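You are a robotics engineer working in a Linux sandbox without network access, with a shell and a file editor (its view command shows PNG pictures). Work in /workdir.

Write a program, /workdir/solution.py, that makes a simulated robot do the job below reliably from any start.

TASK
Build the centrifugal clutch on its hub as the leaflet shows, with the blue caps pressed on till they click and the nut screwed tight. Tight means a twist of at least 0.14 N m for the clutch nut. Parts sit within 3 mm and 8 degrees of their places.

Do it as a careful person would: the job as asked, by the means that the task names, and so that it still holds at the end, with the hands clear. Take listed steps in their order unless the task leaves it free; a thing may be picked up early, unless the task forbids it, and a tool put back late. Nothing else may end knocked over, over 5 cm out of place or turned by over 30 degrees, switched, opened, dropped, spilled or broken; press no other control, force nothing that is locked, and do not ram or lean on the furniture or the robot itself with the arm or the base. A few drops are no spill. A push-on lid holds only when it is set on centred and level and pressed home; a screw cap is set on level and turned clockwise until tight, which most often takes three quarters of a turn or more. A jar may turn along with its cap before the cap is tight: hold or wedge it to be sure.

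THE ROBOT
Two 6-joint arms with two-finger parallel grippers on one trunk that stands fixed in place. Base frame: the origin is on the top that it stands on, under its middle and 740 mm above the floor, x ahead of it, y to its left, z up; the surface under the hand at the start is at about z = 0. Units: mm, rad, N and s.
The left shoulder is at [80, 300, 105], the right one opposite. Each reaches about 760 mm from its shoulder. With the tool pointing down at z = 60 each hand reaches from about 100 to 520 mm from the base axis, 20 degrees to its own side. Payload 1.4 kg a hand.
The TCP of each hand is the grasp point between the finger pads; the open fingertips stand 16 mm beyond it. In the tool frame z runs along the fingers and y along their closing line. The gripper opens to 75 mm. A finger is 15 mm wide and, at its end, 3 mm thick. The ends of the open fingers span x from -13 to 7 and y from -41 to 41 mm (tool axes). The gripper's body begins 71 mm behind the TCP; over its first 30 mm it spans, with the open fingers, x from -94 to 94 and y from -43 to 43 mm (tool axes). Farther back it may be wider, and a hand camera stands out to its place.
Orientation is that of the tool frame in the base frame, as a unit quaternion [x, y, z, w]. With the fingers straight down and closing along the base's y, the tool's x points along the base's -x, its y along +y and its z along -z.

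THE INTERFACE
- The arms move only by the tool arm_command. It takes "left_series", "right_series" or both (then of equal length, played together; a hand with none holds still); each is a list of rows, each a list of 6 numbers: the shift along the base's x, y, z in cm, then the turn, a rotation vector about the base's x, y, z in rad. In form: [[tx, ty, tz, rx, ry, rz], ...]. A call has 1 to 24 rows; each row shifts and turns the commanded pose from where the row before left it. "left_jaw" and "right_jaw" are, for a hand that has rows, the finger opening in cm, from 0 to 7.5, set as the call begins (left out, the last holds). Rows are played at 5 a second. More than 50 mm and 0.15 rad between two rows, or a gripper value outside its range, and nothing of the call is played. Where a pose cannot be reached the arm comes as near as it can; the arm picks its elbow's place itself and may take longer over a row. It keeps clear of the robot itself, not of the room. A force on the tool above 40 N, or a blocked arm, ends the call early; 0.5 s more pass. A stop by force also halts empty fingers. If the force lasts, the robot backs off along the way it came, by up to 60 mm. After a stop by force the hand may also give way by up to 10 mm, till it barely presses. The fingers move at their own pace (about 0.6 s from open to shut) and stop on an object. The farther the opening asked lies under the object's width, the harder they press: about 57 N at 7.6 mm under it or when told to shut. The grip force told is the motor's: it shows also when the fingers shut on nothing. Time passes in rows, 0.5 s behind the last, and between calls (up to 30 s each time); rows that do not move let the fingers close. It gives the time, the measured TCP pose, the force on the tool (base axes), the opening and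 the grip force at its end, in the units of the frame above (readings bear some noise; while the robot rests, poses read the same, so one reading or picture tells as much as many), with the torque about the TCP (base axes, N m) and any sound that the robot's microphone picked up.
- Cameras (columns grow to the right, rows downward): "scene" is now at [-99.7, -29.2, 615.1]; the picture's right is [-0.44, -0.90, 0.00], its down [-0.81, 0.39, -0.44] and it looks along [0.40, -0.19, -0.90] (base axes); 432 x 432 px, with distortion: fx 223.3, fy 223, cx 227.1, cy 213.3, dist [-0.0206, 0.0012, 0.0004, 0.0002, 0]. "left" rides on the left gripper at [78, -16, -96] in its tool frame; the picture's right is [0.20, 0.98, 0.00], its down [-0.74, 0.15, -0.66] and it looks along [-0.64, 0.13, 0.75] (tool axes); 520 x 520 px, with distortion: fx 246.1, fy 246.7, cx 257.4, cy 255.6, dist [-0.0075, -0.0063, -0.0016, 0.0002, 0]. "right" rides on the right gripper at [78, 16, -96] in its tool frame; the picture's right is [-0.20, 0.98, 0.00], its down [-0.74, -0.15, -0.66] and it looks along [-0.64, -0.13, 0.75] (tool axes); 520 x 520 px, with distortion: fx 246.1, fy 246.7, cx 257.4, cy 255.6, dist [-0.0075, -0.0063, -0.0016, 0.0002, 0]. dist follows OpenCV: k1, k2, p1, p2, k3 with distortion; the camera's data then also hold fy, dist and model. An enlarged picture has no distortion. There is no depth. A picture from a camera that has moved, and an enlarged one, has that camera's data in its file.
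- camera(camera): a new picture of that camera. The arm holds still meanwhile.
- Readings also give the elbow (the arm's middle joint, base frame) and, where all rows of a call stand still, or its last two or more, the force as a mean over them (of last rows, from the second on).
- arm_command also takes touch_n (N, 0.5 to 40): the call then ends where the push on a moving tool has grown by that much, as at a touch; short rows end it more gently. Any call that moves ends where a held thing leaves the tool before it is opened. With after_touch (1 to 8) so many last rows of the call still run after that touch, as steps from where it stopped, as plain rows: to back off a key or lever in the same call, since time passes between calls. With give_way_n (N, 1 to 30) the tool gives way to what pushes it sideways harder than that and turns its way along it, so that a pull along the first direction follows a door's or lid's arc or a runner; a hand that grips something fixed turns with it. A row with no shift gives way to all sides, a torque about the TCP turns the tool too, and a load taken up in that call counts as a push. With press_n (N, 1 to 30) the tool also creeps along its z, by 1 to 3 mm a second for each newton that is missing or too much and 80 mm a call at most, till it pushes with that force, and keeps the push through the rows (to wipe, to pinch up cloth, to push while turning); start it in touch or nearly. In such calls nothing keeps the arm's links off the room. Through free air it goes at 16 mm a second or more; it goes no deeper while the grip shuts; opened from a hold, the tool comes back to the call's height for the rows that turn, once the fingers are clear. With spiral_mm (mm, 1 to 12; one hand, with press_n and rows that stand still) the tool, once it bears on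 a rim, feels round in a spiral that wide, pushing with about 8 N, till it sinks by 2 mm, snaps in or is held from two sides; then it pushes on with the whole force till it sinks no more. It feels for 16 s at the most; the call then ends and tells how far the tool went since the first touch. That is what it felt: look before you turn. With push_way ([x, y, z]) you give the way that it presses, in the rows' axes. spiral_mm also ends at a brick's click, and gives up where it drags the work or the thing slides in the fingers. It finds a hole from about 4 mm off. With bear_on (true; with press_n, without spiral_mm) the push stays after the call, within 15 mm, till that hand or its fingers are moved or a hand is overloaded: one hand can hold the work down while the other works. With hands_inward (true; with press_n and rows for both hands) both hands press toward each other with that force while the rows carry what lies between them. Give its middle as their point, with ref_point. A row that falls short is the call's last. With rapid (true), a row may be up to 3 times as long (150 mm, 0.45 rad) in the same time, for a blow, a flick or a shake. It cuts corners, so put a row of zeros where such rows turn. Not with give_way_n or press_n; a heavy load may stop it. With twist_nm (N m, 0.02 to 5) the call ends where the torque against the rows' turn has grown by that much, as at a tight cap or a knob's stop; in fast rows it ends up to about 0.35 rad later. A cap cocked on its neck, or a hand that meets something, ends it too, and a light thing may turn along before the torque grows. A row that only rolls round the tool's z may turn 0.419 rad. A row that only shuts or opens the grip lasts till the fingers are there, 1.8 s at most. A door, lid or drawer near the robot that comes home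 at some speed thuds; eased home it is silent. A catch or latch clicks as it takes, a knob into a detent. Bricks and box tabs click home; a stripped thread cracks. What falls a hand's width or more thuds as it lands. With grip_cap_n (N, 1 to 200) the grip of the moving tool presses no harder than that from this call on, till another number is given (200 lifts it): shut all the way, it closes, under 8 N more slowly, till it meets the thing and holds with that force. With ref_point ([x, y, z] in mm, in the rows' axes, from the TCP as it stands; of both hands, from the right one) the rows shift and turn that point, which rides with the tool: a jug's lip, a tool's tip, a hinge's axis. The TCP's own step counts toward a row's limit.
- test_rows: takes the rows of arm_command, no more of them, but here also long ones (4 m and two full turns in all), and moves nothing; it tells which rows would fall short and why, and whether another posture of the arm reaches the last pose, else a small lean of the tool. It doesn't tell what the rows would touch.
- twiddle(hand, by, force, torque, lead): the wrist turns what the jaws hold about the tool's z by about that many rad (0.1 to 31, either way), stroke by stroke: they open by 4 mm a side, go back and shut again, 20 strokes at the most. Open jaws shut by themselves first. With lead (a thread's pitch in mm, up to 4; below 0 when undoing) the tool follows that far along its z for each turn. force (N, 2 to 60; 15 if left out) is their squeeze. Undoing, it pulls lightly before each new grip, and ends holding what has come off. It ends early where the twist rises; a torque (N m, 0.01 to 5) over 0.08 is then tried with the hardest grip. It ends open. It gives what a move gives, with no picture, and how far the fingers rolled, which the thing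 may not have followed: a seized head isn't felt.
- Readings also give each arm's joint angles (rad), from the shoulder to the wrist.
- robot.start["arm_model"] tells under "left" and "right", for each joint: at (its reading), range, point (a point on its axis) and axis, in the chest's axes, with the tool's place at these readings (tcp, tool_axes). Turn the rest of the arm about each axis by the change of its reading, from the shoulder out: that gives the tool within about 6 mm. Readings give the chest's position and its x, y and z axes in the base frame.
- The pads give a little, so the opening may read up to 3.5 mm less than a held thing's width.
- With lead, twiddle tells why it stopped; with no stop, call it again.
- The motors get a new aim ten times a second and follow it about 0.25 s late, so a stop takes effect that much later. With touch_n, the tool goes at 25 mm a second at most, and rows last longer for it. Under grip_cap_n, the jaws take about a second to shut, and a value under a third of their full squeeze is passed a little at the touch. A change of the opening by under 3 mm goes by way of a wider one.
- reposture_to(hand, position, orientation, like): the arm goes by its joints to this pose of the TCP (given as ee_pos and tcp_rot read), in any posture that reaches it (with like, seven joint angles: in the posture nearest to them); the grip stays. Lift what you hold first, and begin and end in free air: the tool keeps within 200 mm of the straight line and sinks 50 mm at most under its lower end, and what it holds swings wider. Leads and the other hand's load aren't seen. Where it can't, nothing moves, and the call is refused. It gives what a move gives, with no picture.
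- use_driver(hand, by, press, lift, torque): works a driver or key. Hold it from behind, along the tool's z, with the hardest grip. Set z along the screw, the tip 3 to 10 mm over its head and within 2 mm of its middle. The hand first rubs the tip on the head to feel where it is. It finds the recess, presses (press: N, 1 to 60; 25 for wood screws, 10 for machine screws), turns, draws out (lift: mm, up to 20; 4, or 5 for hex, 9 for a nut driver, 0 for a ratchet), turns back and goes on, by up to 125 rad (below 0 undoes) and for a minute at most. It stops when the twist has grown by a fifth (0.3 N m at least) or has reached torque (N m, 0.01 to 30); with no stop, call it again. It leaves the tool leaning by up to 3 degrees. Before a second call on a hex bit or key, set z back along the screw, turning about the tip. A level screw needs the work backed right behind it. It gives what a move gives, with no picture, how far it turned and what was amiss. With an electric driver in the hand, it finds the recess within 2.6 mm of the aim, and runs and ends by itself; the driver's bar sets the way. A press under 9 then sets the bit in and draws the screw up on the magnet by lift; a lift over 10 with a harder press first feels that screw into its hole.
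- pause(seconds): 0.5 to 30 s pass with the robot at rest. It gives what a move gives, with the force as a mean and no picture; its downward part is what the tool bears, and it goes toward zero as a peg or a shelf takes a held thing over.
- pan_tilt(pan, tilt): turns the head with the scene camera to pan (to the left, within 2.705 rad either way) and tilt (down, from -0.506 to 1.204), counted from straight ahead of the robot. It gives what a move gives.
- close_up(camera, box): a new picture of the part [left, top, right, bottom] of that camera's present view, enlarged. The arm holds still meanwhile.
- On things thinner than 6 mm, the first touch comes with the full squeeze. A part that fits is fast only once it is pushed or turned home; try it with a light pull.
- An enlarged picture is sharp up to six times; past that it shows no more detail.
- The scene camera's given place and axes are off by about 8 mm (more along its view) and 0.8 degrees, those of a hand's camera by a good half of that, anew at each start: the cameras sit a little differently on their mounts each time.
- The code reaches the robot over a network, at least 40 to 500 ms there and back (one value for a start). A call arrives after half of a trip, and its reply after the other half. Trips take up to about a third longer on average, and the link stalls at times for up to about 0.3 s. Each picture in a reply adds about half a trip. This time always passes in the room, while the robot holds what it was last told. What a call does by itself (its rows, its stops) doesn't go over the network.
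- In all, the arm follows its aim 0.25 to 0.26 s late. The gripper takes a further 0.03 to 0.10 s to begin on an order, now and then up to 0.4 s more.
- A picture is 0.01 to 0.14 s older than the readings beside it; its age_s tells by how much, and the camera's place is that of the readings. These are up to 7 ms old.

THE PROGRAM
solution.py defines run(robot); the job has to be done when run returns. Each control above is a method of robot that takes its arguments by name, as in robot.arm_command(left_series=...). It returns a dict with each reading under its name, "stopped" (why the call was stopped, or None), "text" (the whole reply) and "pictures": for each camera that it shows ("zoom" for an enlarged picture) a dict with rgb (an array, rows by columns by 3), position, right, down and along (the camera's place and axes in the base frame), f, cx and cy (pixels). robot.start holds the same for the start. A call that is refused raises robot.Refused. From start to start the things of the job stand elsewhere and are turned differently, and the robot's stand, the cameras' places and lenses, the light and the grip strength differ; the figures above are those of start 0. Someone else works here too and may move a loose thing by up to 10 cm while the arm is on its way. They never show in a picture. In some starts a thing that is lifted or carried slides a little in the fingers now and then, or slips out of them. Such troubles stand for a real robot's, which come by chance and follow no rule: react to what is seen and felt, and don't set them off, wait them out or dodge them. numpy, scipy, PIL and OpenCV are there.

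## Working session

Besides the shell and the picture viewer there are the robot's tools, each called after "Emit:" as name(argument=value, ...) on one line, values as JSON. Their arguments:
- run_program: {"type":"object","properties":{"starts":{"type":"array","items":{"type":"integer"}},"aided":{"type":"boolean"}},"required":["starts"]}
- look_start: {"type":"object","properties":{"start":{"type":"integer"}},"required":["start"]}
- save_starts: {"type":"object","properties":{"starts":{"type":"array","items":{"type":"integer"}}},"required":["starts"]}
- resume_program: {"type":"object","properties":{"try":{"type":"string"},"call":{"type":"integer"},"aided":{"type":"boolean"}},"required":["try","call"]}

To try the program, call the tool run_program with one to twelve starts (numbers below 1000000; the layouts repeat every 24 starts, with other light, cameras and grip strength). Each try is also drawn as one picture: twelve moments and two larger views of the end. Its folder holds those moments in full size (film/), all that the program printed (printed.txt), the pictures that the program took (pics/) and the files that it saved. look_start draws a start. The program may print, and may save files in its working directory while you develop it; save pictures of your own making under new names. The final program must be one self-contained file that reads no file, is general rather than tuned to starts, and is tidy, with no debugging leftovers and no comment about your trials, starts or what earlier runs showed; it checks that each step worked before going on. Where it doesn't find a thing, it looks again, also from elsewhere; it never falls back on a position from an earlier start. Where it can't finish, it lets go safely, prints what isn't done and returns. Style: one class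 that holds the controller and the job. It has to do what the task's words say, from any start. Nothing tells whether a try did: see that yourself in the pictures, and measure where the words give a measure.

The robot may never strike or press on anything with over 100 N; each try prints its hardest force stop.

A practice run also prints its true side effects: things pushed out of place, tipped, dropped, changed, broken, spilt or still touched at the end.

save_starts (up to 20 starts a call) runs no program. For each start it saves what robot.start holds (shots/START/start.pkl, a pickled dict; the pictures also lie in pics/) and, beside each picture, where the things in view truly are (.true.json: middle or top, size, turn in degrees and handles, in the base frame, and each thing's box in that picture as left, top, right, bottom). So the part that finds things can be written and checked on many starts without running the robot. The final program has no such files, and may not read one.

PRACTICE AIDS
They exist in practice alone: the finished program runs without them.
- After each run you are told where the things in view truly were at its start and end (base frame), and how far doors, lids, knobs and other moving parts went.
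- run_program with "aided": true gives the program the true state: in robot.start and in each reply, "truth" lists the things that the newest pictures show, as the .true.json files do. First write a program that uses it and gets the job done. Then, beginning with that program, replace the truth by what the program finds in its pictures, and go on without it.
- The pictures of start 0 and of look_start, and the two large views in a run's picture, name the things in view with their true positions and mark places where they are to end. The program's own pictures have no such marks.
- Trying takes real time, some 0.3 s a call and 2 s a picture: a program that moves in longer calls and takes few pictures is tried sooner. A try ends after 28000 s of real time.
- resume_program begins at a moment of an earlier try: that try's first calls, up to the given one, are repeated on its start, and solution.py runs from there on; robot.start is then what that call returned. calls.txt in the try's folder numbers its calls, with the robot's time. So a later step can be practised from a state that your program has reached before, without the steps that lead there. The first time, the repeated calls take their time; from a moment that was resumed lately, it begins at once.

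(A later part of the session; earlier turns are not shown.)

```bash
cd /workdir && sed -n 1,480p src/e_job.py
```

```text
# ---------------------------------------------------------------- the job

HEAD_TILT = 1.1
NEAR_BODY = 35
LEANS = range(-24, 33, 8)
NUT_LEAN = 7
NUT_GRASP = KINDS["nut"].grips[0] @ leaning(NUT_LEAN * DEG)


class ClutchBuilder:
    """Steers the two arms by their cameras and builds the clutch."""

    def __init__(self, robot):
        self.robot = robot
        self.reading = robot.start
        self.arms = [self.new_arm(side) for side in ARM_FEET]
        self.hub = self.head = self.area = None
        self.floors, self.fixtures = [], []
        self.fitted, self.loose, self.runners_up = [], [], []
        self.mishaps, self.mirages = [], []
        self.heard = ""
        self.unsure = False
        self.unchecked_seat = None
        self.relays = 0

    def new_arm(self, side):
        arm = Record(side=side, foot=ARM_FEET[side], error=USUAL_ERROR.copy(), doubt=np.diag(ERROR_SPREAD ** 2),
                     play=0.0, view=make_view(self.robot.start["pictures"][side]), part=None, grasp=None,
                     width=0, shut=False, resting=False, knows_hub=False)
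        arm.aim = self.read_tool(arm)
        arm.mount = inv(arm.view.pose) @ arm.aim
        arm.joints = joints_for(arm.foot, arm.aim)
        return arm

    # ------------------------------------------------------------ moving

    def read_tool(self, arm):
        turn = Rotation.from_quat(self.reading[arm.side + "_tcp_rot"])
        return pose(turn.as_matrix(), self.reading[arm.side + "_ee_pos"])

    def tool(self, arm):
        return true_tool(arm, joints_for(arm.foot, self.read_tool(arm)), arm.error)

    def opening(self, arm):
        return self.reading[arm.side + "_opening"]

    def take_reading(self, arm, reading):
        """What was learnt about one posture fades as the arm leaves it."""
        self.reading, arm.resting = reading, False
        self.heard += "".join(line for line in reading["text"].splitlines() if "heard" in line)
        joints = joints_for(arm.foot, self.read_tool(arm))
        arm.play = np.clip(arm.play - joints[0] + arm.joints[0], -BACKLASH, BACKLASH)
        kept = np.r_[np.ones(18), np.full(6, np.exp(-0.03 - norm(joints - arm.joints) / 0.8))]
        arm.error = arm.error * kept
        arm.doubt = arm.doubt * np.outer(kept, kept) + np.diag(ERROR_SPREAD ** 2 * (1.00002 - kept ** 2))
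        arm.joints = joints

    def play(self, arm, aims, jaw=None, **options):
        """Command these poses, a row each. Returns False if a twist or the arm's reach ended it early."""
        if jaw is not None:
            options[arm.side + "_jaw"], arm.shut = float(np.clip(jaw, 0, 75)) / 10, jaw == 0
        for first in range(0, len(aims), 24):
            way = [arm.aim, *aims[first:first + 24]]
            self.take_reading(arm, self.robot.arm_command(**{arm.side + "_series": rows_along(way)}, **options))
            arm.aim, stopped = way[-1], self.reading["stopped"]
            if stopped or "out of reach" in self.reading["text"]:
                self.take_up_lag(arm)
                if stopped and not ("twist_nm" in options and "torque" in stopped):
                    raise RuntimeError(f"the {arm.side} arm was stopped: {stopped}")
                return False
        return True

    def take_up_lag(self, arm):
        """Count further moves from where the hand has come to rest."""
        note("lag", step_of(inv(arm.aim) @ self.read_tool(arm)))
        arm.aim = self.read_tool(arm)

    def relax(self, arm):
        """Command the hand to where it is, so that it pushes on nothing."""
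        self.play(arm, sweep(arm.foot, joints_for(arm.foot, arm.aim), arm.joints))

    def way_through(self, arm, postures):
        """Poses, a row apart, from the commanded one through these sets of joint angles."""
        postures = [joints_for(arm.foot, arm.aim), *np.clip(postures, *JOINT_RANGE)]
        return np.array([arm.aim] + [T for a, b in zip(postures, postures[1:]) for T in sweep(arm.foot, a, b)])

    def is_allowed(self, arm, postures):
        """Whether the robot would go this way. It is asked where the way leads near its body."""
        way = self.way_through(arm, postures)
        if body_gap(arm, joints_for(arm.foot, way), self.opening(arm)).min() > NEAR_BODY:
            return True
        rows = rows_along(way[np.linspace(0, len(way) - 1, min(len(way), 25)).round().astype(int)])
        return "fall short" not in self.robot.test_rows(**{arm.side + "_series": rows})["text"]

    def glide(self, arm, postures, **options):
        """Move through these sets of joint angles, easing into the last."""
        way = self.way_through(arm, postures)
        nearly = way[-1] @ nudge(0.25 * step_of(inv(way[-1]) @ way[-2]))
        return self.play(arm, [*way[1:-1], nearly, way[-1], way[-1]], **options)

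    def slide(self, arm, by, pace):
        """Shift the commanded pose by so much, no farther than pace in a row."""
        shares = np.r_[np.linspace(0, 1, int(norm(by) / pace) + 2)[1:], 1]
        self.play(arm, [shift(*by * share) @ arm.aim for share in shares])

    def settle(self, arm, point, goal, within, tries=6):
        """Ease the sticking joints on till a point of the tool is at its goal."""
        for _ in range(tries):
            off = goal - apply(self.tool(arm), point)
            if norm(off * [1, 1, 0.5]) < within:
                return
            self.play(arm, [shift(*np.clip(0.8 * off, -4, 4)) @ arm.aim])

    def blocks(self, without=None):
        """Everything that stands on the floors but for one part, and the floors that rise beside that part."""
        parts = [part for part in self.loose + self.fitted if part is not without]
        ledges = [floor for floor in self.floors if without and floor[2] > lowest(without) + 4]
        return self.fixtures + ledges + [each for part in parts for each in part_blocks(part)]

    def route(self, arm, target, spare):
        """Postures that lead up, across and down to a tool pose, no higher than it takes to stay clear."""
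        balls, blocks = hand_balls(self.opening(arm)), self.floors + self.blocks(arm.part)
        if arm.part:
            sort = KINDS[arm.part.name]
            load = apply(inv(arm.grasp), sort.form.edges[::5, :3])
            balls = np.r_[balls, np.c_[load, np.full(len(load), 2 + sort.sag)]]
        ends, routes = (self.tool(arm), target), []
        for height in min(T[2, 3] for T in ends) + np.arange(0, 260, 15):
            climbs = [max(height - T[2, 3], 0) for T in ends]
            up, down = (ladder(arm, T, T[2, 3] + np.linspace(0, climb, int(climb / 35 + 1.99)), spare)
                        for T, climb in zip(ends, climbs))
            across = np.linspace(up[-1], down[-1], int(norm(up[-1] - down[-1]) / 0.06) + 2)
            room = min(clearance(true_tool(arm, across, arm.error), balls, blocks).min() - 16,
                       body_gap(arm, across, self.opening(arm)).min() / 20 - 0.5)
            routes.append(Record(cost=-room, postures=up[1:] + down[::-1]))
            if room > 0 and self.is_allowed(arm, routes[-1].postures):
                return routes[-1].postures
        routes = [route.postures for route in sorted(routes, key=lambda route: route.cost)[:5]]
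        allowed = next((postures for postures in routes if self.is_allowed(arm, postures)), None)
        if not allowed and body_gap(arm, routes[0][-1], self.opening(arm)) < NEAR_BODY:
            self.mishaps.append(target)
            raise RuntimeError(f"the {arm.side} arm would meet the robot's body")
        return allowed or routes[0]

    def travel(self, arm, target, **options):
        arrived = any(self.glide(arm, self.route(arm, target, spare), **options) for spare in (0.01, 0.07, 0.15))
        lag = step_of(inv(arm.aim) @ self.read_tool(arm))
        sag = 10 + KINDS[arm.part.name].sag / 2 if arm.part else 0
        touching = norm(self.reading[arm.side + "_torque"]) > 1
        if not arrived or touching or norm(lag[:3]) > 18 + sag or norm(lag[3:]) > (6 + sag / 10) * DEG:
            note("LAG", lag)
            self.relax(arm)
            self.mishaps.append(target)
            raise RuntimeError(f"the {arm.side} arm does not get to its goal")
        self.take_up_lag(arm)

    def rise(self, arm, *heights):
        T = self.tool(arm)
        self.glide(arm, ladder(arm, T, T[2, 3] + np.array(heights)))

    def rest(self, but=None):
        """Lift the arms out of each other's way and out of the head's view."""
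        for arm in self.arms:
            if arm is not but and not arm.resting:
                self.travel(arm, true_tool(arm, REST, arm.error))
                arm.resting = True

    # ------------------------------------------------------------ looking with a hand

    def enlarge(self, camera, whole, pixels):
        """A close-up of the part of a camera's view that holds these pixels."""
        full = len(whole.rgb)
        low, high = np.clip([pixels.min(0), pixels.max(0)], 0, full)
        size = int(np.clip((high - low).max(), np.ceil(full / 6), full))
        left, top = np.clip((low + high - size) / 2, 0, full - size).astype(int).tolist()
        reply = self.robot.close_up(camera=camera, box=[left, top, left + size, top + size])
        return make_view(reply["pictures"]["zoom"])

    def hand_view(self, arm, form, T, margin):
        """A close-up of a shape at T (camera frame)."""
        points = apply(T, form.edges[:, :3])
        pixels = project(arm.view, np.r_[points - margin * (X + Y), points + margin * (X + Y)])
        return self.enlarge(arm.side, arm.view, pixels)

    def hand(self, arm):
        """The shape of the hand and its pose before its own camera."""
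        opening = self.opening(arm)
        return shape(hulls=[*both_fingers(FINGER_TIP, opening), *both_fingers(FINGER_ROOT, opening), PALM]), arm.mount

    def mask_hand(self, arm, view):
        for hull in self.hand(arm)[0].hulls:
            corners = cv2.convexHull(np.int32(project(view, apply(arm.mount, hull))))
            cv2.polylines(cv2.fillConvexPoly(view.masked, corners, 1), [corners], True, 1, int(view.f / 100) + 1)

    def find_fingers(self, arm):
        """Learn from the open fingertips how the camera sits on the hand."""
        fingers = shape(hulls=both_fingers(FINGER_TIP, self.opening(arm)))
        view = self.enlarge(arm.side, arm.view, project(arm.view, arm.mount[:3, 3]) + [[-105], [105]])
        found = locate(view, fingers, [shift(0, 0, depth) @ arm.mount for depth in range(-14, 15, 2)],
                       12, 0.5, [5, 5, 5, 0.003, 0.003, 0.003])
        trace(view, "fingers", fingers, found, arm.mount)
        if found.score > 0.5:
            arm.mount = found.pose

    def sight(self, arm, form, where, spread, grain, others, turns, least):
        """Find a shape that should be at where, within spread, and correct the arm's error by it.

        Returns its pose, or None if it is not seen there.
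        """
        read = joints_for(arm.foot, self.read_tool(arm))

        def expected(error):
            return arm.mount @ inv(true_tool(arm, read, error)) @ where

        guess = expected(arm.error)
        slope = np.array([step_of(inv(guess) @ expected(arm.error + step)) for step in np.eye(24) * 1e-4]).T / 1e-4
        doubt = slope @ arm.doubt @ slope.T + np.diag(np.square(spread))
        vague = np.sqrt(np.linalg.eigvalsh(doubt[:3, :3])[-1])
        radius = 3 * vague + 3
        view = self.hand_view(arm, form, guess, radius)
        self.mask_hand(arm, view)
        others = [(other, guess @ inv(where) @ T) for other, T in others]
        if arm.part:
            others.append((KINDS[arm.part.name].form, arm.mount @ inv(arm.grasp)))
        depths = np.arange(-int(vague / 2.5), int(vague / 2.5) + 1) * 5
        guesses = [shift(*unit(guess[:3, 3]) * depth) @ guess @ spin(turn) for depth in depths for turn in turns]
        leeway = 2 * doubt + np.diag([1, 1, 1, 1e-4, 1e-4, 1e-4])
        found = locate(view, form, guesses, radius, grain, leeway, others, keep=4)
        if len(turns) > 3:
            reach = 2 * grain * view.f / guess[2, 3]
            found = best(fit(view, form, found.pose @ spin(turn), leeway, reach, others) for turn in turns)
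            period = len(turns) * (turns[1] - turns[0])
            found.pose = found.pose @ spin(-period * np.round(rotvec(inv(guess) @ found.pose)[2] / period))
            found = fit(view, form, found.pose, leeway, 3, others)
        trace(view, "sight %.1f" % vague, form, found, guess, others)
        if found.score < least or found.shown < (0.03 if form is HUB else 0.08):
            return None
        gain = arm.doubt @ slope.T @ np.linalg.solve(np.eye(6) + found.info @ doubt, found.info)
        arm.error = arm.error + gain @ step_of(inv(guess) @ found.pose)
        arm.doubt = arm.doubt - gain @ slope @ arm.doubt
        arm.doubt = (arm.doubt + arm.doubt.T) / 2
        return true_tool(arm, read, arm.error) @ inv(arm.mount) @ found.pose

    def built(self, base, without=None):
        return [(base, self.hub)] + [(KINDS[part.name].form, part.pose) for part in self.fitted if part is not without]

    def sight_hub(self, arm, *covers):
        """Correct the arm's error by the hub. A first, wide search also goes by the large parts on it."""
        form, others = HUB, []
        for part in (*self.fitted, *covers):
            if part.name in ("plate", "drum") and not arm.knows_hub:
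                form = join(form, lifted(KINDS[part.name].form, part.pose[2, 3]))
            else:
                others.append((KINDS[part.name].form, part.pose))
        spread = [0.1, 0.1, 0.2, 0.002, 0.002, 0.002]
        turns, least = ([0], 0.45) if arm.knows_hub else (np.array([-3, 0, 3]) * DEG, 0.6)
        if self.sight(arm, form, self.hub, spread, 1.5, others, turns, least) is None:
            arm.doubt, arm.knows_hub = np.diag(ERROR_SPREAD ** 2), False
            raise RuntimeError(f"the {arm.side} hand does not find the hub")
        arm.knows_hub = True

    def sight_part(self, arm, part, spread, any_turn=False):
        """Measure the pose of a part that should be within spread of where it was. Returns whether it is seen."""
        sort, folds = KINDS[part.name], len(KINDS[part.name].turns)
        any_turn = any_turn and 1 < folds < ROUND and upright(part)
        turns = (fractions(60 // folds | 1, 1) - 0.5) * 2 * np.pi / folds if any_turn else [0]
        yaw = 0.3 if any_turn else 1e-3 if folds == ROUND else 0.05
        lean = 0.1 if tipping(part.pose) == 90 or part.name == "washer" else 0.03
        spread = [spread, spread, min(spread, 3) if upright(part) else spread, lean, lean, yaw]
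        least = 0.38 if part.name == "damper" else 0.48  # black rubber has faint edges
        seen = self.sight(arm, sort.form, part.pose, spread, sort.grain, self.built(SPINDLE, part), turns, least)
        if seen is not None:
            part.pose = seen
        return seen is not None

    def is_reversed(self, arm, cap):
        """Whether from near by a cap has its closed end the other way round. If so, its pose is put right."""
        guess, flip = arm.mount @ inv(self.tool(arm)) @ cap.pose, pose(rot(X * np.pi), KINDS["cap"].height * Z)
        view = self.hand_view(arm, CAP, guess, 11)
        self.mask_hand(arm, view)
        kept, flipped = (locate(view, CAP, [T], 11, 0.4, [1, 1, 1, 0.03, 0.03, 1e-3]) for T in (guess, guess @ flip))
        note("ends", kept.score, flipped.score)
        if flipped.score < max(kept.score + 0.06, 0.65):
            return False
        cap.pose, cap.merit, cap.by_hand = cap.pose @ flip, flipped.score, True
        return True

    def sight_load(self, arm):
        """Measure how the part sits between the fingers."""
        sort, guess = KINDS[arm.part.name], arm.mount @ inv(arm.grasp)
        self.check_grip(arm)
        view = self.hand_view(arm, sort.form, guess, 6)
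        yaw = 1e-3 if len(sort.turns) == ROUND else 0.05
        spread, hand = [2, 2, 2, 0.03, 0.03, yaw], [self.hand(arm)]
        found = locate(view, sort.form, [guess], 7, sort.grain, spread, hand)
        if found.score < 0.65:
            pivot = arm.mount @ shift(-2, 0, 10)
            turns = [0] if len(sort.turns) == ROUND else range(-12, 13, 4)
            guesses = [pivot @ pose(rot(np.array([0, nod, turn]) * DEG)) @ inv(pivot) @ guess
                       for nod in range(-20, 21, 5) for turn in turns]
            again = locate(view, sort.form, guesses, 7, sort.grain, spread, hand, keep=6)
            found = again if again.score > found.score + 0.08 else found
        trace(view, "load", sort.form, found, guess, [self.hand(arm)])
        if found.score < 0.45:
            raise RuntimeError(f"the {arm.part.name} does not sit right in the fingers")
        arm.grasp = inv(found.pose) @ arm.mount

    def look_at(self, arm, point):
        """Bring a hand to where its camera sees a point, a little from the side and from as near as is safe."""
        eye = inv(arm.mount)[:3, 3]
        poses = np.array([shift(*point) @ turn @ pose(leaning(lean * DEG)) @ shift(*-eye - far * GAZE)
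                          for far in (220, 270, 330, 400, 480) for lean in range(-20, 51, 10) for turn in turns_of(18)])
        rays = riding(poses, eye[None]) - point
        blocks = self.floors + self.blocks()
        costs = self.pose_costs(arm, poses, self.opening(arm), 10) + norm(rays[:, 0]) / 100
        costs += 3 * np.abs(np.arccos(unit(rays)[:, 0, 2]) - 25 * DEG)
        costs += 9 * (clearance(poses, hand_balls(self.opening(arm)), blocks) < 35)
        costs += 3 * (gaps(point + rays * np.linspace(0.1, 1, 16)[:, None], blocks).min(1) < 0)
        self.rest(but=arm)
        self.travel(arm, poses[costs.argmin()])

    def take_over(self, arm):
        """Make room for an arm, and let it learn its error from the hub if it has not yet."""
        self.rest(but=arm)
        if not arm.knows_hub:
            self.look_at(arm, apply(self.hub, DISC_TOP * Z))
            self.sight_hub(arm)

    def nearest_arm(self, point):
        return min(self.arms, key=lambda arm: norm(arm.foot - point))

    # ------------------------------------------------------------ finding the jig and the parts

    def whole_view(self, camera):
        return make_view(self.robot.camera(camera=camera)["pictures"][camera])

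    def tiled_view(self, camera, whole, points, stride):
        """A sharp picture of these points, put together from close-ups so many pixels apart."""
        pixels = project(whole, apply(inv(whole.pose), points))
        pixels = pixels[in_picture(whole, pixels)]
        if not len(pixels):
            raise RuntimeError(f"the {camera} camera does not see the bench")
        corners = np.unique((pixels - pixels.min(0)) // stride, axis=0) * stride + pixels.min(0)
        return stitch(whole, [self.enlarge(camera, whole, corner + [[-3], [stride + 3]]) for corner in corners])

    def find_hub(self):
        """Turn the head to the hub, and learn from the jig how the head's camera truly stands over the bench."""
        self.rest()
        for pan in (0, -0.6, 0.6, -1.2, 1.2):
            self.robot.pan_tilt(pan=pan, tilt=HEAD_TILT)
            near = red_middle(self.whole_view("scene"))
            if near is None:
                continue
            self.robot.pan_tilt(pan=float(heading(near + 400 * X)), tilt=HEAD_TILT)
            around = np.mgrid[-360:361:30, -360:361:30, 0:1].reshape(3, -1).T
            view = self.tiled_view("scene", self.whole_view("scene"), near + around[norm(around) < 360], 100)
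            found = find_jig(view, near)
            trace(view, "jig", JIG, found, found.pose)
            if found.score > 0.6:
                self.hub = on_bench(view.pose @ found.pose)
                self.head = view.pose = self.hub @ inv(found.pose)
                scenery = scenery_blocks(find_leaflet(view, self.hub), self.hub)
                self.area = work_area(self.hub, scenery)
                self.floors, self.fixtures = jig_blocks(self.hub)
                self.fixtures += scenery
                return True
        raise RuntimeError("the hub is nowhere to be seen")

    def free_seats(self, name):
        taken = [part.seat for part in self.fitted if part.name == name]
        return [seat for seat in range(len(STEPS[name].seats)) if seat not in taken]

    def bench_colour(self, whole):
        bare = self.area[gaps(self.area, self.floors[1:]) > 10]
        pixels = project(whole, apply(inv(whole.pose), bare))
        pixels = np.r_[pixels[in_sight(whole, bare, self.blocks())], [whole.lens[:2, 2]]]
        return np.median(sample(whole.smooth, pixels[None])[0], 0)

    def rank(self, parts):
        """Of each kind, believe in as many of these parts as the clutch still lacks."""
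        self.loose, self.runners_up = [], []
        for part in apart(parts):
            lacking = len(self.free_seats(part.name)) > sum(each.name == part.name for each in self.loose)
            (self.loose if lacking else self.runners_up).append(part)

    def remember(self, name, T, merit):
        self.rank(self.loose + self.runners_up + [Record(name=name, pose=T, merit=merit, by_hand=merit > SURE)])

    def forget(self, part):
        self.loose = [each for each in self.loose if each is not part]
        self.runners_up = [each for each in self.runners_up if each is not part]

    def doubts(self, part):
        """How often a hand has looked at this part in vain."""
        return sum(each.name == part.name and overlap(part, each) for each in self.mirages)

    def survey(self):
        """Look for all loose parts with the head. Returns which points of the work area it sees."""
        self.rest()
        whole = self.whole_view("scene")
        whole.pose = self.head
        wanted = {name: len(self.free_seats(name)) for name in STEPS if self.free_seats(name)}
        view = self.tiled_view("scene", whole, self.area, 66)
        found = find_parts(view, wanted, self.area, self.floors, self.built(JIG), self.bench_colour(whole))
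        for part in found:
            part.by_hand, part.merit = False, part.merit - 0.15 * self.doubts(part)
        self.rank(found + [part for part in self.loose if part.by_hand])
        show(view, self.loose + self.runners_up, self.loose)
        joints = np.array([[tool_at(arm.foot, REST[:count])[:3, 3] for arm in self.arms] for count in range(1, 7)])
        limbs, eye = np.linspace(joints[:-1], joints[1:], 8).reshape(-1, 1, 3), self.head[:3, 3]
        past_the_arms = (norm(np.cross(limbs - eye, unit(self.area - eye))) > 55).all(0)
        return past_the_arms & in_sight(whole, self.area, self.blocks())

    def survey_by_hand(self, name, point):
        """The same for one kind of part, with a hand's camera and round a point. It may also lie on the clutch."""
        arm = min(self.arms, key=lambda arm: norm(arm.foot - point) + 60 * arm.resting)
        self.take_over(arm)
        self.look_at(arm, point)
        whole, patch = self.whole_view(arm.side), norm(self.area - point) < 170
        whole.pose = self.tool(arm) @ inv(arm.mount)
        view = self.tiled_view(arm.side, whole, self.area[patch], 200)
        self.mask_hand(arm, whole)
        self.mask_hand(arm, view)
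        clutch = solid_blocks(SPINDLE, self.hub) + [each for part in self.fitted for each in part_blocks(part)]
        floors = self.floors + [each for each in clutch if each[3] >= 14]
        built, bench = self.built(JIG), self.bench_colour(whole)
        found = find_parts(view, {name: len(STEPS[name].seats)}, self.area[patch], floors, built, bench)
        seats = apply(self.hub, riding(np.array(STEPS[name].seats), KINDS[name].middle[None])[:, 0])
        likeliest, found = [part for part in found if norm(seats - middle(part)).min() > 12][:3], []
        for part in likeliest:
            T = inv(whole.pose) @ part.pose
            close = stitch(whole, [self.hand_view(arm, KINDS[name].form, T, 12)])
            self.mask_hand(arm, close)
            pixel = project(close, apply(T, KINDS[name].middle))
            again = apart(match_part(close, name, pixel, floors, built, bench, keep=10))
            note(None, close, part, again)
            if again:
                T = again[0].pose if again[0].merit > part.merit - 0.2 else part.pose
                found.append(Record(name=name, pose=T, merit=max(again[0].merit, part.merit), by_hand=True))
        if not any(part.merit > SURE for part in found):
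            self.mishaps.append(self.tool(arm))
        self.rank(found + [part for part in self.loose + self.runners_up if part.name != name or all(
            norm(middle(part) - middle(each)) > 20 for each in found if each.merit > SURE)])
        show(view, self.loose + self.runners_up, self.loose)
        return patch & in_sight(whole, self.area, self.blocks())

    def seek(self, name):
        """Loose parts of a kind that are known for sure. Till there is one, a hand looks at what is
        doubtful or tipped, the head looks again, and then the hands look where it is least well seen."""
        chances = np.exp(-(norm(self.area - self.hub[:3, 3]) / 400) ** 2)
        seen = self.survey() if self.unsure else None
        for looks in range(24):
            hinted, least = np.interp(looks, [1, 7], [LIKELY, FAINT]), np.interp(looks, [14, 22], [SURE, LIKELY])
            parts = [part for part in self.loose + self.runners_up if part.name == name]
            sure = [part for part in parts if (part.merit > least if part.by_hand else
                                               part.merit > SURE and upright(part) and len(self.mishaps) < 2)]
            doubtful = [part for part in parts if part.merit > hinted and self.doubts(part) < 3]
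            if sure:
                return sure[:len(self.free_seats(name))]
            if doubtful:
                self.forget(doubtful[0])
                self.survey_by_hand(name, middle(doubtful[0]))
                if not any(part.name == name and part.by_hand and part.merit > SURE for part in self.loose):
                    self.mirages.append(doubtful[0])
            elif seen is None:
                seen = self.survey()
            else:
                chances[seen] *= 0.05
                point = self.area[((norm(self.area - self.area[:, None]) < 70) @ chances).argmax()]
                seen = self.survey_by_hand(name, point) | (norm(self.area - point) < 50)
        raise RuntimeError(f"no {name} is to be seen")

    # ------------------------------------------------------------ planning

    def pose_costs(self, arm, poses, opening, rise, without=None):
        """How awkward each tool pose is: stretched out, near a joint's limit there or rise higher, near things or
        the robot itself, with the camera's view blocked, or like one in which something went wrong."""
        joints = joints_to_reach(arm, poses)
```

```bash
cd /workdir && sed -n 480,940p src/e_job.py
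```

```text
        joints = joints_to_reach(arm, poses)
        spare = np.minimum(slack(joints), slack(joints_to_reach(arm, shift(0, 0, rise) @ poses))).min(-1)
        truly = slack(true_joints(arm, shift(0, 0, rise) @ poses)).min(-1)
        costs = np.where((spare > 0.015) & (poses[..., 2, 2] < -0.6), 2 * np.exp(-np.abs(spare) / 0.05), np.inf)
        costs += 0.05 * joints[..., 5] ** 2 + np.clip(3 - 3 * joints[..., 2], 0, 2) + np.clip(-60 * truly, 0, 6)
        fair = np.isfinite(costs)
        if fair.any():
            poses, balls, blocks = poses[fair], hand_balls(opening), self.blocks(without)
            postures = np.array([joints[fair], joints_to_reach(arm, shift(0, 0, 40) @ poses)])
            sightline = np.c_[np.linspace(BETWEEN_TIPS, inv(arm.mount)[:3, 3], 14)[2:], np.full(12, 6)]
            costs[fair] += (crowding(clearance(poses, balls, blocks) / 2)
                            + crowding((clearance(poses, balls, self.floors) + 2) / 0.7)
                            + crowding(body_gap(arm, postures, opening).min(0) / 8)
                            + np.clip(1 - clearance(poses, sightline, blocks) / 5, 0, 1.5)
                            + sum(2 * np.exp(-(norm(off[:, :2, 3]) / 25) ** 2 - (norm(off[:, :3, 0]) / 0.5) ** 2)
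                                  for off in (poses - T for T in self.mishaps)))
        return costs

    def plan(self, arm, part, places, rise, leans=LEANS):
        """The ways for an arm to take a part and set it on one of these places."""
        puts = np.array(places)[:, None] @ KINDS[part.name].turns
        tipped_grasps = end_grasps if tipping(part.pose) == tipping(places[0]) else righting_grasps
        for grasp in upright_grasps(part, leans) if upright(part) else tipped_grasps(part):
            taking = self.pose_costs(arm, part.pose @ grasp.taking, grasp.width + 11, 15, part)
            if np.isfinite(taking).any():
                putting = self.pose_costs(arm, puts @ grasp.putting, grasp.width + 4, rise, part).min(1)
                for index, place in enumerate(places):
                    yield Record(cost=grasp.cost + taking.min() + putting[index], arm=arm, part=part, index=index,
                                 place=place, taking=grasp.taking[taking.argmin()], putting=grasp.putting,
                                 width=grasp.width)

    def plan_fitting(self, parts):
        """The best way to put one of these parts of a kind on a free seat."""
        name, step = parts[0].name, STEPS[parts[0].name]
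        seats = [self.hub @ step.seats[seat] for seat in self.free_seats(name)]
        arms = [self.screwing_arm()] if name == "nut" else self.arms
        rise = step.entries[0] + 4 + KINDS[name].sag - seats[0][2, 3]
        return cheapest(plan for arm in arms for part in parts if upright(part)
                        for plan in self.plan(arm, part, seats, rise, [NUT_LEAN] if name == "nut" else LEANS))

    def plan_relay(self, parts, tipped):
        """The best way to set one of these parts on the bench, standing where it is easy
        to take and fit, or lying where it is easy to stand up."""
        name = parts[0].name
        parts = [part for part in parts if tipping(part.pose) - tipped in (0, 90)]
        if not parts:
            return cheapest([])
        places, stands = self.free_places(name, tipped), self.free_places(name, 0)
        onward = [cheapest(plan for arm in self.arms for plan in self.plan(arm, there, stands, 15)).cost + 3 if tipped
                  else self.plan_fitting([there]).cost for there in (Record(name=name, pose=place) for place in places)]
        plans = [plan for arm in self.arms for part in parts for plan in self.plan(arm, part, places, 15)]
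        for plan in plans:
            plan.cost += min(onward[plan.index], 50) + 1.5 + 2 * self.relays
        return cheapest(plans)

    def plan_drag(self, part):
        """The best way to draw a part, with shut fingertips on its top, toward where a hand can take it."""
        touches = [turn @ pose(rot(Y * lean * DEG)) @ roll @ leaning(0)
                   for turn, lean, roll in product(turns_of(18), (0, 20, 35, 44, 50), turns_of(18))]
        on_lower_corner = [T @ shift(np.clip(30 * T[2, 0], -5, 5), 0, 0) for T in touches]
        touches = shift(*middle(part)[:2], highest(part)) @ np.array(on_lower_corner)
        stands, blocks, plans = self.free_places(part.name, 0), self.blocks(part), []
        for arm, way in product(self.arms, 75 * turns_of(12)[:, :3, 0]):
            if gaps(middle(part) * [1, 1, 0] + np.linspace(way / 5, way, 5), blocks).min() > KINDS[part.name].radius:
                there = Record(name=part.name, pose=shift(*way) @ part.pose)
                costs = sum(self.pose_costs(arm, shift(*way * share) @ touches, 3, 10, part) for share in (0, 1))
                costs += min(cheapest(self.plan(arm, there, stands, 15)).cost, 20)
                costs += norm(middle(there) - stands[0][:3, 3]) / 50
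                plans.append(Record(cost=costs.min(), arm=arm, part=part, touch=touches[costs.argmin()], way=way))
        return cheapest(plans)

    def free_places(self, name, tipped):
        """Poses for a part on the bare bench, with room round them, that both hands reach."""
        sort = KINDS[name]
        spots = self.area[(self.area[:, 0] > 140) & (norm(self.area - self.hub[:3, 3]) < 310)]
        room = gaps(spots, self.floors[1:] + self.blocks()) - sort.span
        stretch = np.max([norm((spots - arm.foot)[:, :2]) for arm in self.arms], 0)
        merit = np.minimum(room, 50) - np.maximum(stretch - 360, 0) / 4 - 500 * (room < 12)
        first = spots[merit.argmax()]
        second = spots[np.where(norm(spots - first) > 50, merit, -999).argmax()]
        part = Record(name=name, pose=pose(rot(X * tipped * DEG)) @ shift(*-sort.middle))
        turns = turns_of(12) if tipped else turns_of(8)[:max(8 // len(sort.turns), 1)]
        return [shift(*spot - lowest(part) * Z) @ turn @ part.pose for spot in (first, second) for turn in turns]

    def stroke(self, arm):
        """The nut's seat in turns 5 degrees apart, as far round clockwise as an arm can follow."""
        seats = self.hub @ STEPS["nut"].seats[0] @ np.r_[turns_of(72), turns_of(72)][::-1]
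        nut = next((part for part in self.fitted if part.name == "nut"), None)
        costs = self.pose_costs(arm, seats @ NUT_GRASP, 32, 9, nut)
        return max(np.split(seats, np.nonzero(costs > 7)[0]), key=len)[2:-3]

    def screwing_arm(self):
        return max(self.arms, key=lambda arm: len(self.stroke(arm)) - norm(arm.foot - self.hub[:3, 3]) / 20)

    def best_turn(self, arm, place, grasp, rise):
        """Of the turns in which the held part suits a place, the easiest for the arm."""
        places = place @ KINDS[arm.part.name].turns
        costs = [up + self.pose_costs(arm, shift(0, 0, up) @ places @ grasp, arm.width + 4, rise - up, arm.part)
                 for up in (0, 4, 10)]
        return places[np.min(costs, 0).argmin()]

    # ------------------------------------------------------------ handling parts

    def check_grip(self, arm):
        if abs(self.opening(arm) + 1 - arm.width) > 4:
            raise RuntimeError(f"the {arm.part.name} is not between the fingers")

    def pick(self, plan):
        """Take a part up. Returns False if what the hand learns on its way calls for a new plan."""
        arm, part, sort = plan.arm, plan.part, KINDS[plan.part.name]
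        informed = arm.knows_hub
        self.take_over(arm)
        if not informed:
            return False
        grasp, wide = plan.taking, plan.width + 11
        planned = part.pose @ grasp
        above = highest(part) - apply(planned, BETWEEN_TIPS)[2]
        narrower = wide if self.opening(arm) > wide else None
        self.travel(arm, raised(arm, planned, planned[2, 3] + above + 28), jaw=narrower)
        if not self.sight_part(arm, part, 5, any_turn=True):
            self.forget(part)
            raise RuntimeError(f"the {part.name} is not where it was seen")
        target = part.pose @ grasp
        room = clearance(target, hand_balls(wide), self.blocks(part))
        if room < -3 or norm(rotvec(inv(planned) @ target)) > 12 * DEG:
            return False
        if part.name == "cap" and self.is_reversed(arm, part):
            return False
        self.glide(arm, ladder(arm, target, [target[2, 3] + above + 5]), jaw=wide)
        if not self.is_allowed(arm, [joints_to_reach(arm, target)]):
            self.mishaps.append(target)
            return False
        if not self.sight_part(arm, part, 1):
            raise RuntimeError(f"the {part.name} is lost from sight")
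        target = part.pose @ grasp
        self.glide(arm, [joints_to_reach(arm, target)])
        self.settle(arm, BETWEEN_TIPS, apply(target, BETWEEN_TIPS), 0.9, 3)
        note("pick", part.name, step_of(inv(target) @ self.tool(arm)))
        if norm((self.tool(arm) - target)[:3, 3] + Z) > 5:
            raise RuntimeError(f"the fingers do not get round the {part.name}")
        arm.part, arm.grasp, arm.width = part, plan.putting if upright(part) else grasp, plan.width
        self.forget(part)
        self.play(arm, [shift(0, 0, -2 * (part.name == "washer")) @ arm.aim], jaw=0, grip_cap_n=sort.force)
        note("grip", self.opening(arm), self.reading[arm.side + "_grip_force"])
        try:
            self.check_grip(arm)
            self.slide(arm, (14 + sort.sag / 2) * Z, 7)
            self.sight_load(arm)
        except RuntimeError:
            self.glide(arm, [joints_to_reach(arm, target)])
            self.let_go(arm, wide)
            raise
        return True

    def drag(self, plan):
        """Draw a part along the bench. Where it ends up has to be seen afresh."""
        arm, part, expected = plan.arm, plan.part, middle(plan.part)
        self.take_over(arm)
        self.travel(arm, raised(arm, plan.touch, plan.touch[2, 3] + 25), jaw=40)
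        self.forget(part)
        if not self.sight_part(arm, part, 5, any_turn=True):
            raise RuntimeError(f"the {part.name} is not where it was seen")
        above = shift(*middle(part) - expected + 3 * Z) @ plan.touch
        self.glide(arm, [joints_to_reach(arm, above)], jaw=1)
        self.settle(arm, BETWEEN_TIPS, apply(above, BETWEEN_TIPS), 1.5)
        note("DRAG", step_of(inv(above) @ self.tool(arm)), plan.way)
        shares = np.r_[0, 0, np.linspace(0, 1, 12)]
        self.glide(arm, [joints_to_reach(arm, shift(*plan.way * share - 16 * Z) @ above) for share in shares])
        self.rise(arm, 5, 15, 35)
        self.unsure = True

    def let_go(self, arm, opening):
        """Take the load off the fingers, open them and draw them up."""
        arm.part = None
        self.relax(arm)
        if arm.shut:
            self.play(arm, [arm.aim] * 2, jaw=max(opening, self.opening(arm) + 4), grip_cap_n=200)
        self.rise(arm, 6, 14, 30)
        self.take_up_lag(arm)

    def load_foot(self, arm):
        """The middle of the held part's foot, in the tool frame."""
        return apply(inv(arm.grasp), KINDS[arm.part.name].foot)

    def lower_to(self, arm, height, beyond, within):
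        """Lower the held part to a height; where it catches, ease it round under a light push."""
        point = self.load_foot(arm)
        above = apply(self.tool(arm), point)
        aimed = apply(true_tool(arm, joints_for(arm.foot, arm.aim), arm.error), point)
        self.slide(arm, (height - beyond - aimed[2]) * Z, 5)
        for radius in (5, 7.5, None):
            note("lowered", height, apply(self.tool(arm), point)[2], self.reading[arm.side + "_ft_force"], self.opening(arm))
            self.check_grip(arm)
            foot = apply(self.tool(arm), point)
            if foot[2] < height + within:
                return norm((foot - above)[:2]) < 7
            if radius:
                circle = [shift(*polar(radius, angle), 0) @ arm.aim for angle in np.arange(12) * np.pi / 4]
                self.play(arm, circle + [arm.aim])
        return False

    def hover(self, arm, seat, height):
        """Hold the part level and right above its seat, with its foot at a height."""
        above = shift(0, 0, height - seat[2, 3]) @ seat
        for _ in range(3):
            T = above @ arm.grasp
            self.glide(arm, ladder(arm, T, np.linspace(self.tool(arm)[2, 3], T[2, 3], 3)))
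            self.sight_load(arm)
            self.sight_hub(arm)
            askew = norm(rotvec(inv(above @ arm.grasp) @ self.tool(arm)))
            if askew < DEG:
                break
        if askew > 4 * DEG:
            raise RuntimeError(f"the {arm.side} arm cannot hold the {arm.part.name} level over its seat")
        self.settle(arm, self.load_foot(arm), apply(above, KINDS[arm.part.name].foot), 0.6)
        note("settled", step_of(inv(above) @ self.tool(arm) @ inv(arm.grasp)))

    def set_down(self, arm, place, grasp):
        """Stand the held part on the bench, with the hand as it is in that grasp."""
        part, target = arm.part, self.best_turn(arm, place, grasp, 15) @ grasp
        sag = KINDS[part.name].sag
        self.travel(arm, shift(0, 0, 18 + sag) @ target)
        self.check_grip(arm)
        self.slide(arm, (target[2, 3] - self.tool(arm)[2, 3] - 4 - sag / 2) * Z, 6)
        note("SETDOWN", angle_between((self.tool(arm) @ inv(arm.grasp))[:3, 2], Z) / DEG, lowest(Record(name=part.name, pose=self.tool(arm) @ inv(arm.grasp))), self.tool(arm)[2, :3], self.reading[arm.side + "_ft_force"])
        self.let_go(arm, arm.width + 11)
        self.remember(part.name, place, 1 if upright(part) and not self.unsure else SURE)

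    def put_on(self, plan):
        """Lower the held part onto its seat, let it go and see how it sits."""
        arm, part, step = plan.arm, plan.part, STEPS[plan.part.name]
        height, nut = plan.place[2, 3], part.name == "nut"
        lift = KINDS[part.name].sag - height
        seat = self.stroke(arm)[0] if nut else self.best_turn(arm, plan.place, arm.grasp, step.entries[0] + 4 + lift)
        high = shift(0, 0, SHAFT_TOP + 14 + lift) @ seat @ arm.grasp
        self.travel(arm, raised(arm, high, high[2, 3]))
        if KINDS[part.name].span > 30:
            self.sight_load(arm)
        self.check_grip(arm)
        self.sight_hub(arm)
        self.heard, self.unchecked_seat = "", self.free_seats(part.name)[plan.index]
        for nearer in (0, 0, 1.5, -1.5):  # a camera judges worst how far away a thing is
            self.hover(arm, shift(*nearer * unit(high[:2, 0]), 0) @ seat, step.entries[0] + 2.5)
            if self.start_thread(arm) if nut else all(self.lower_to(arm, entry - 4, 6, 0.5) for entry in step.entries):
                break
            self.rise(arm, 0, 10)
        else:
            raise RuntimeError(f"the {part.name} does not go on")
        if not nut:
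            self.lower_to(arm, height + step.short, 7, 3)
        self.let_go(arm, arm.width + (3 if part.name == "shoe" else 5))  # inside a shoe, a finger is near the shaft
        if not self.inspect(arm, part.name):
            raise RuntimeError(f"the {part.name} is not seen on its seat")

    def inspect(self, arm, name):
        """Look for a part on the seat last worked at. It counts as fitted if it sits right, and else as still loose."""
        seat, leeway = self.unchecked_seat, STEPS[name].short * (name in ("washer", "nut"))
        right = Record(name=name, pose=self.hub @ STEPS[name].seats[seat], seat=seat, clicked=self.clicked())
        part = Record(name=name, pose=shift(0, 0, leeway) @ right.pose)
        self.sight_hub(arm, right)
        if not self.sight_part(arm, part, 2.5, any_turn=name != "plate"):
            return False
        if name == "washer" and any(self.sight_part(arm, each, 0.5) for each in self.fitted if each.name == "bearing"):
            return False  # a washer would hide the bearing: that was the drum's boss
        off, self.unchecked_seat = middle(part) - middle(right), None
        note("INSPECT", name, off, angle_between(part.pose[:3, 2], Z) / DEG)
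        if norm(off[:2]) < 5 and off[2] < 4 + leeway and part.pose[2, 2] > np.cos(7 * DEG):
            right.pose = part.pose if name == "nut" else right.pose
            self.fitted.append(right)
        else:
            self.remember(name, part.pose, 1)
        return True

    # ------------------------------------------------------------ the caps and the nut

    def clicked(self):
        """Whether a cap was heard to snap on, and not to pop off again."""
        return max(self.heard.rfind("snap"), self.heard.rfind("click")) > self.heard.rfind("pop")

    def press_cap(self, cap):
        """Press a cap with the shut fingertips till it clicks, or firmly if it has clicked before."""
        targets = cap.pose @ turns_of(ROUND) @ leaning(0, (KINDS["cap"].height + 5) * Z)
        arm = min(self.arms, key=lambda arm: self.pose_costs(arm, targets, 3, 6, cap).min() + arm.resting)
        self.take_over(arm)
        target, self.heard = targets[self.pose_costs(arm, targets, 3, 6, cap).argmin()], ""
        self.travel(arm, shift(0, 0, 6) @ target, jaw=3)
        self.sight_hub(arm)
        self.glide(arm, [joints_to_reach(arm, target)])
        self.settle(arm, BETWEEN_TIPS, apply(target, BETWEEN_TIPS), 1)
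        idle = self.reading[arm.side + "_ft_force"][2]
        for _ in range(10):
            self.slide(arm, -7 * Z, 3)
            note("pressed", step_of(inv(target) @ self.tool(arm)), self.reading[arm.side + "_ft_force"])
            if self.clicked() or abs(self.reading[arm.side + "_ft_force"][2] - idle) > (16 if cap.clicked else 20):
                break
        self.rise(arm, 0, 10, 20)
        cap.clicked |= self.clicked()
        if not cap.clicked:
            raise RuntimeError("a cap has not clicked")
        return True

    def turn_nut(self, arm, seats, height, **options):
        """Lead the fingers through these turns of the nut, with its foot at a height."""
        joints = joints_to_reach(arm, shift(0, 0, height - seats[0][2, 3]) @ seats @ arm.grasp)
        return self.play(arm, [tool_at(arm.foot, each) for each in np.clip(joints, *JOINT_RANGE)], **options)

    def start_thread(self, arm):
        """Set the nut on the shaft, give it a first turn, and try with a light pull whether it has caught."""
        stroke = self.stroke(arm)
        stroke = stroke[norm((stroke @ arm.grasp - self.tool(arm))[:, :3, 0]).argmin():]
        top = stroke[0][2, 3] + STEPS["nut"].short
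        self.lower_to(arm, top, 4, 1.5)
        if self.turn_nut(arm, stroke, top - 4, twist_nm=0.3):
            self.slide(arm, 12 * Z, 6)
            note("pulled", apply(self.tool(arm), self.load_foot(arm))[2], self.reading[arm.side + "_ft_force"])
            if apply(self.tool(arm), self.load_foot(arm))[2] < top + 3.5:
                return True
        done = norm((stroke @ arm.grasp - self.tool(arm))[:, :3, 0]).argmin()
        self.turn_nut(arm, stroke[done::-1], top + 6)
        return False

    def tighten(self, nut):
        """Run the nut down stroke by stroke till it stands firm against the wrist."""
        arm = self.screwing_arm()
        self.take_over(arm)
        stroke, arm.grasp = self.stroke(arm), NUT_GRASP
        self.travel(arm, raised(arm, stroke[0] @ arm.grasp, SHAFT_TOP + 42))
        self.play(arm, [arm.aim], jaw=32, grip_cap_n=200)
        self.sight_hub(arm)
        self.glide(arm, ladder(arm, stroke[0] @ arm.grasp, nut.pose[2, 3] + np.array([36, 28, 21])))
        at, limit, idle = 0, 0.25, 0.05
        for _ in range(40):
            self.sight_part(arm, nut, 1, any_turn=True)
            height = np.clip(nut.pose[2, 3], stroke[0][2, 3], stroke[0][2, 3] + 8) - PITCH / 2
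            start = np.abs(wrap(heading(stroke[:12, :2, 0].T) - heading(nut.pose[:, 0]), np.pi / 3)).argmin()
            back = np.linspace(at, start, abs(at - start) // 4 + 2).round().astype(int)
            self.turn_nut(arm, stroke[[*back[1:], start]], height, rapid=True)
            self.take_up_lag(arm)
            self.turn_nut(arm, stroke[[start]], height, jaw=0)
            if abs(self.opening(arm) - KINDS["nut"].width) > 4:
                raise RuntimeError("the nut is not between the fingers")
            tight = False
            if self.turn_nut(arm, stroke[start + 1:], height, twist_nm=limit):
                idle = self.reading[arm.side + "_torque"][2]
            else:
                self.play(arm, [self.hub @ spin(-turn * DEG) @ inv(self.hub) @ arm.aim for turn in (3.5, 7, 7, 7)])
                tight, limit = self.reading[arm.side + "_torque"][2] - idle > TIGHT, min(limit + 0.03, 0.4)
            note("stroke", start, nut.pose[2, 3], self.opening(arm), idle, self.reading[arm.side + "_torque"][2], self.reading[arm.side + "_ft_force"])
            nut.pose = pose(self.tool(arm) @ inv(arm.grasp), apply(self.hub, height * Z))
            if tight:
                self.let_go(arm, 32)
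                if height > stroke[0][2, 3] + 4:
                    raise RuntimeError("the nut binds above its seat")
                return True
            self.play(arm, [arm.aim], jaw=32)
            at = norm((stroke - nut.pose)[:, :3, 0]).argmin()
        raise RuntimeError("the nut does not get tight")

    # ------------------------------------------------------------ the whole job

    def clear_hands(self):
        """Set down what a hand still holds, and open fingers that are shut on something."""
        for arm in self.arms:
            if arm.part and self.opening(arm) > 3:
                arm.width = self.opening(arm) + 1
                places = self.free_places(arm.part.name, tipping(arm.part.pose))
                puts = np.array(places)[:, None] @ KINDS[arm.part.name].turns @ arm.grasp
                self.set_down(arm, places[self.pose_costs(arm, puts, arm.width, 15).min(1).argmin()], arm.grasp)
            elif not arm.resting:
                self.let_go(arm, 20)

    def insist(self, action, *arguments, tries):
        """Repeat an action till it has worked. After a mishap, clear the hands and trust nothing seen before."""
        for _ in range(tries):
            try:
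                if self.unsure:
                    self.clear_hands()
                if action(*arguments):
                    self.mishaps, self.relays, self.unsure = [], 0, False
                    return True
            except (RuntimeError, ValueError, IndexError, cv2.error, self.robot.Refused) as trouble:
                print(f"Trying again: {trouble}.")
                note("TROUBLE", trouble)
                self.mishaps += [self.tool(arm) for arm in self.arms if not arm.resting]
                self.unsure = True
        return False

    def free_up(self, part):
        """Draw a part that no hand can take away from there, or else have a closer look at it."""
        plan = self.plan_drag(part) if part.by_hand or part.merit > PLAIN else cheapest([])
        if plan.cost < np.inf:
            self.drag(plan)
        elif not part.by_hand:
            part.merit = SURE
        else:
            self.forget(part)
            self.mirages.append(part)
            raise RuntimeError(f"no hand gets at a {part.name}")

    def fit_one(self, name, left):
        """Do the next thing that it takes to fit a part of this kind. Returns whether only so many seats are left."""
        if self.unchecked_seat is not None:
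            point = apply(self.hub @ STEPS[name].seats[self.unchecked_seat], KINDS[name].middle)
            arm = self.nearest_arm(point)
            self.look_at(arm, point)
            self.inspect(arm, name)
            self.unchecked_seat = None
        if len(self.free_seats(name)) > left:
            parts, self.unsure = self.seek(name), False
            plan = direct = self.plan_fitting(parts)
            if direct.cost > 4:
                plan = cheapest([direct, self.plan_relay(parts, 0), self.plan_relay(parts, 90)])
            note("PLAN", name, direct.cost, plan.cost)
            if plan.cost == np.inf:
                self.free_up(parts[0])
            elif self.pick(plan):
                if plan is direct:
                    self.put_on(plan)
                else:
                    self.relays += upright(plan.part)
                    self.set_down(plan.arm, plan.place, plan.arm.grasp if upright(plan.part) else plan.putting)
        return len(self.free_seats(name)) <= left

    def build(self):
        """Follow the leaflet. Returns what is not done."""
        if not self.insist(self.find_hub, tries=3):
            return ["the hub was not found, so nothing is built"]
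        for name in STEPS:
            for left in reversed(range(len(self.free_seats(name)))):
                checkpoint(self)
                if not self.insist(self.fit_one, name, left, tries=16):
                    return self.shortcomings()
                if name == "cap":
                    self.insist(self.press_cap, self.fitted[-1], tries=3)
        checkpoint(self)
        tight = self.insist(self.tighten, self.fitted[-1], tries=4)
        return self.shortcomings() + ["the nut is not screwed tight"] * (not tight)

    def shortcomings(self):
        return ([f"{len(self.free_seats(name))} x {name} not fitted" for name in STEPS if self.free_seats(name)] +
                ["a cap was not heard to click" for part in self.fitted if part.name == "cap" and not part.clicked])

    def withdraw(self):
        self.rest()
        return True

    def run(self):
        for arm in self.arms:
            self.find_fingers(arm)
        undone = self.build()
        if not self.insist(self.withdraw, tries=6):
            undone.append("the hands are not clear")
        note("UNDONE", str(undone))
        print("Not done: " + "; ".join(undone) + "." if undone else "The clutch is built.")


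def run(robot):
    ClutchBuilder(robot).run()
```

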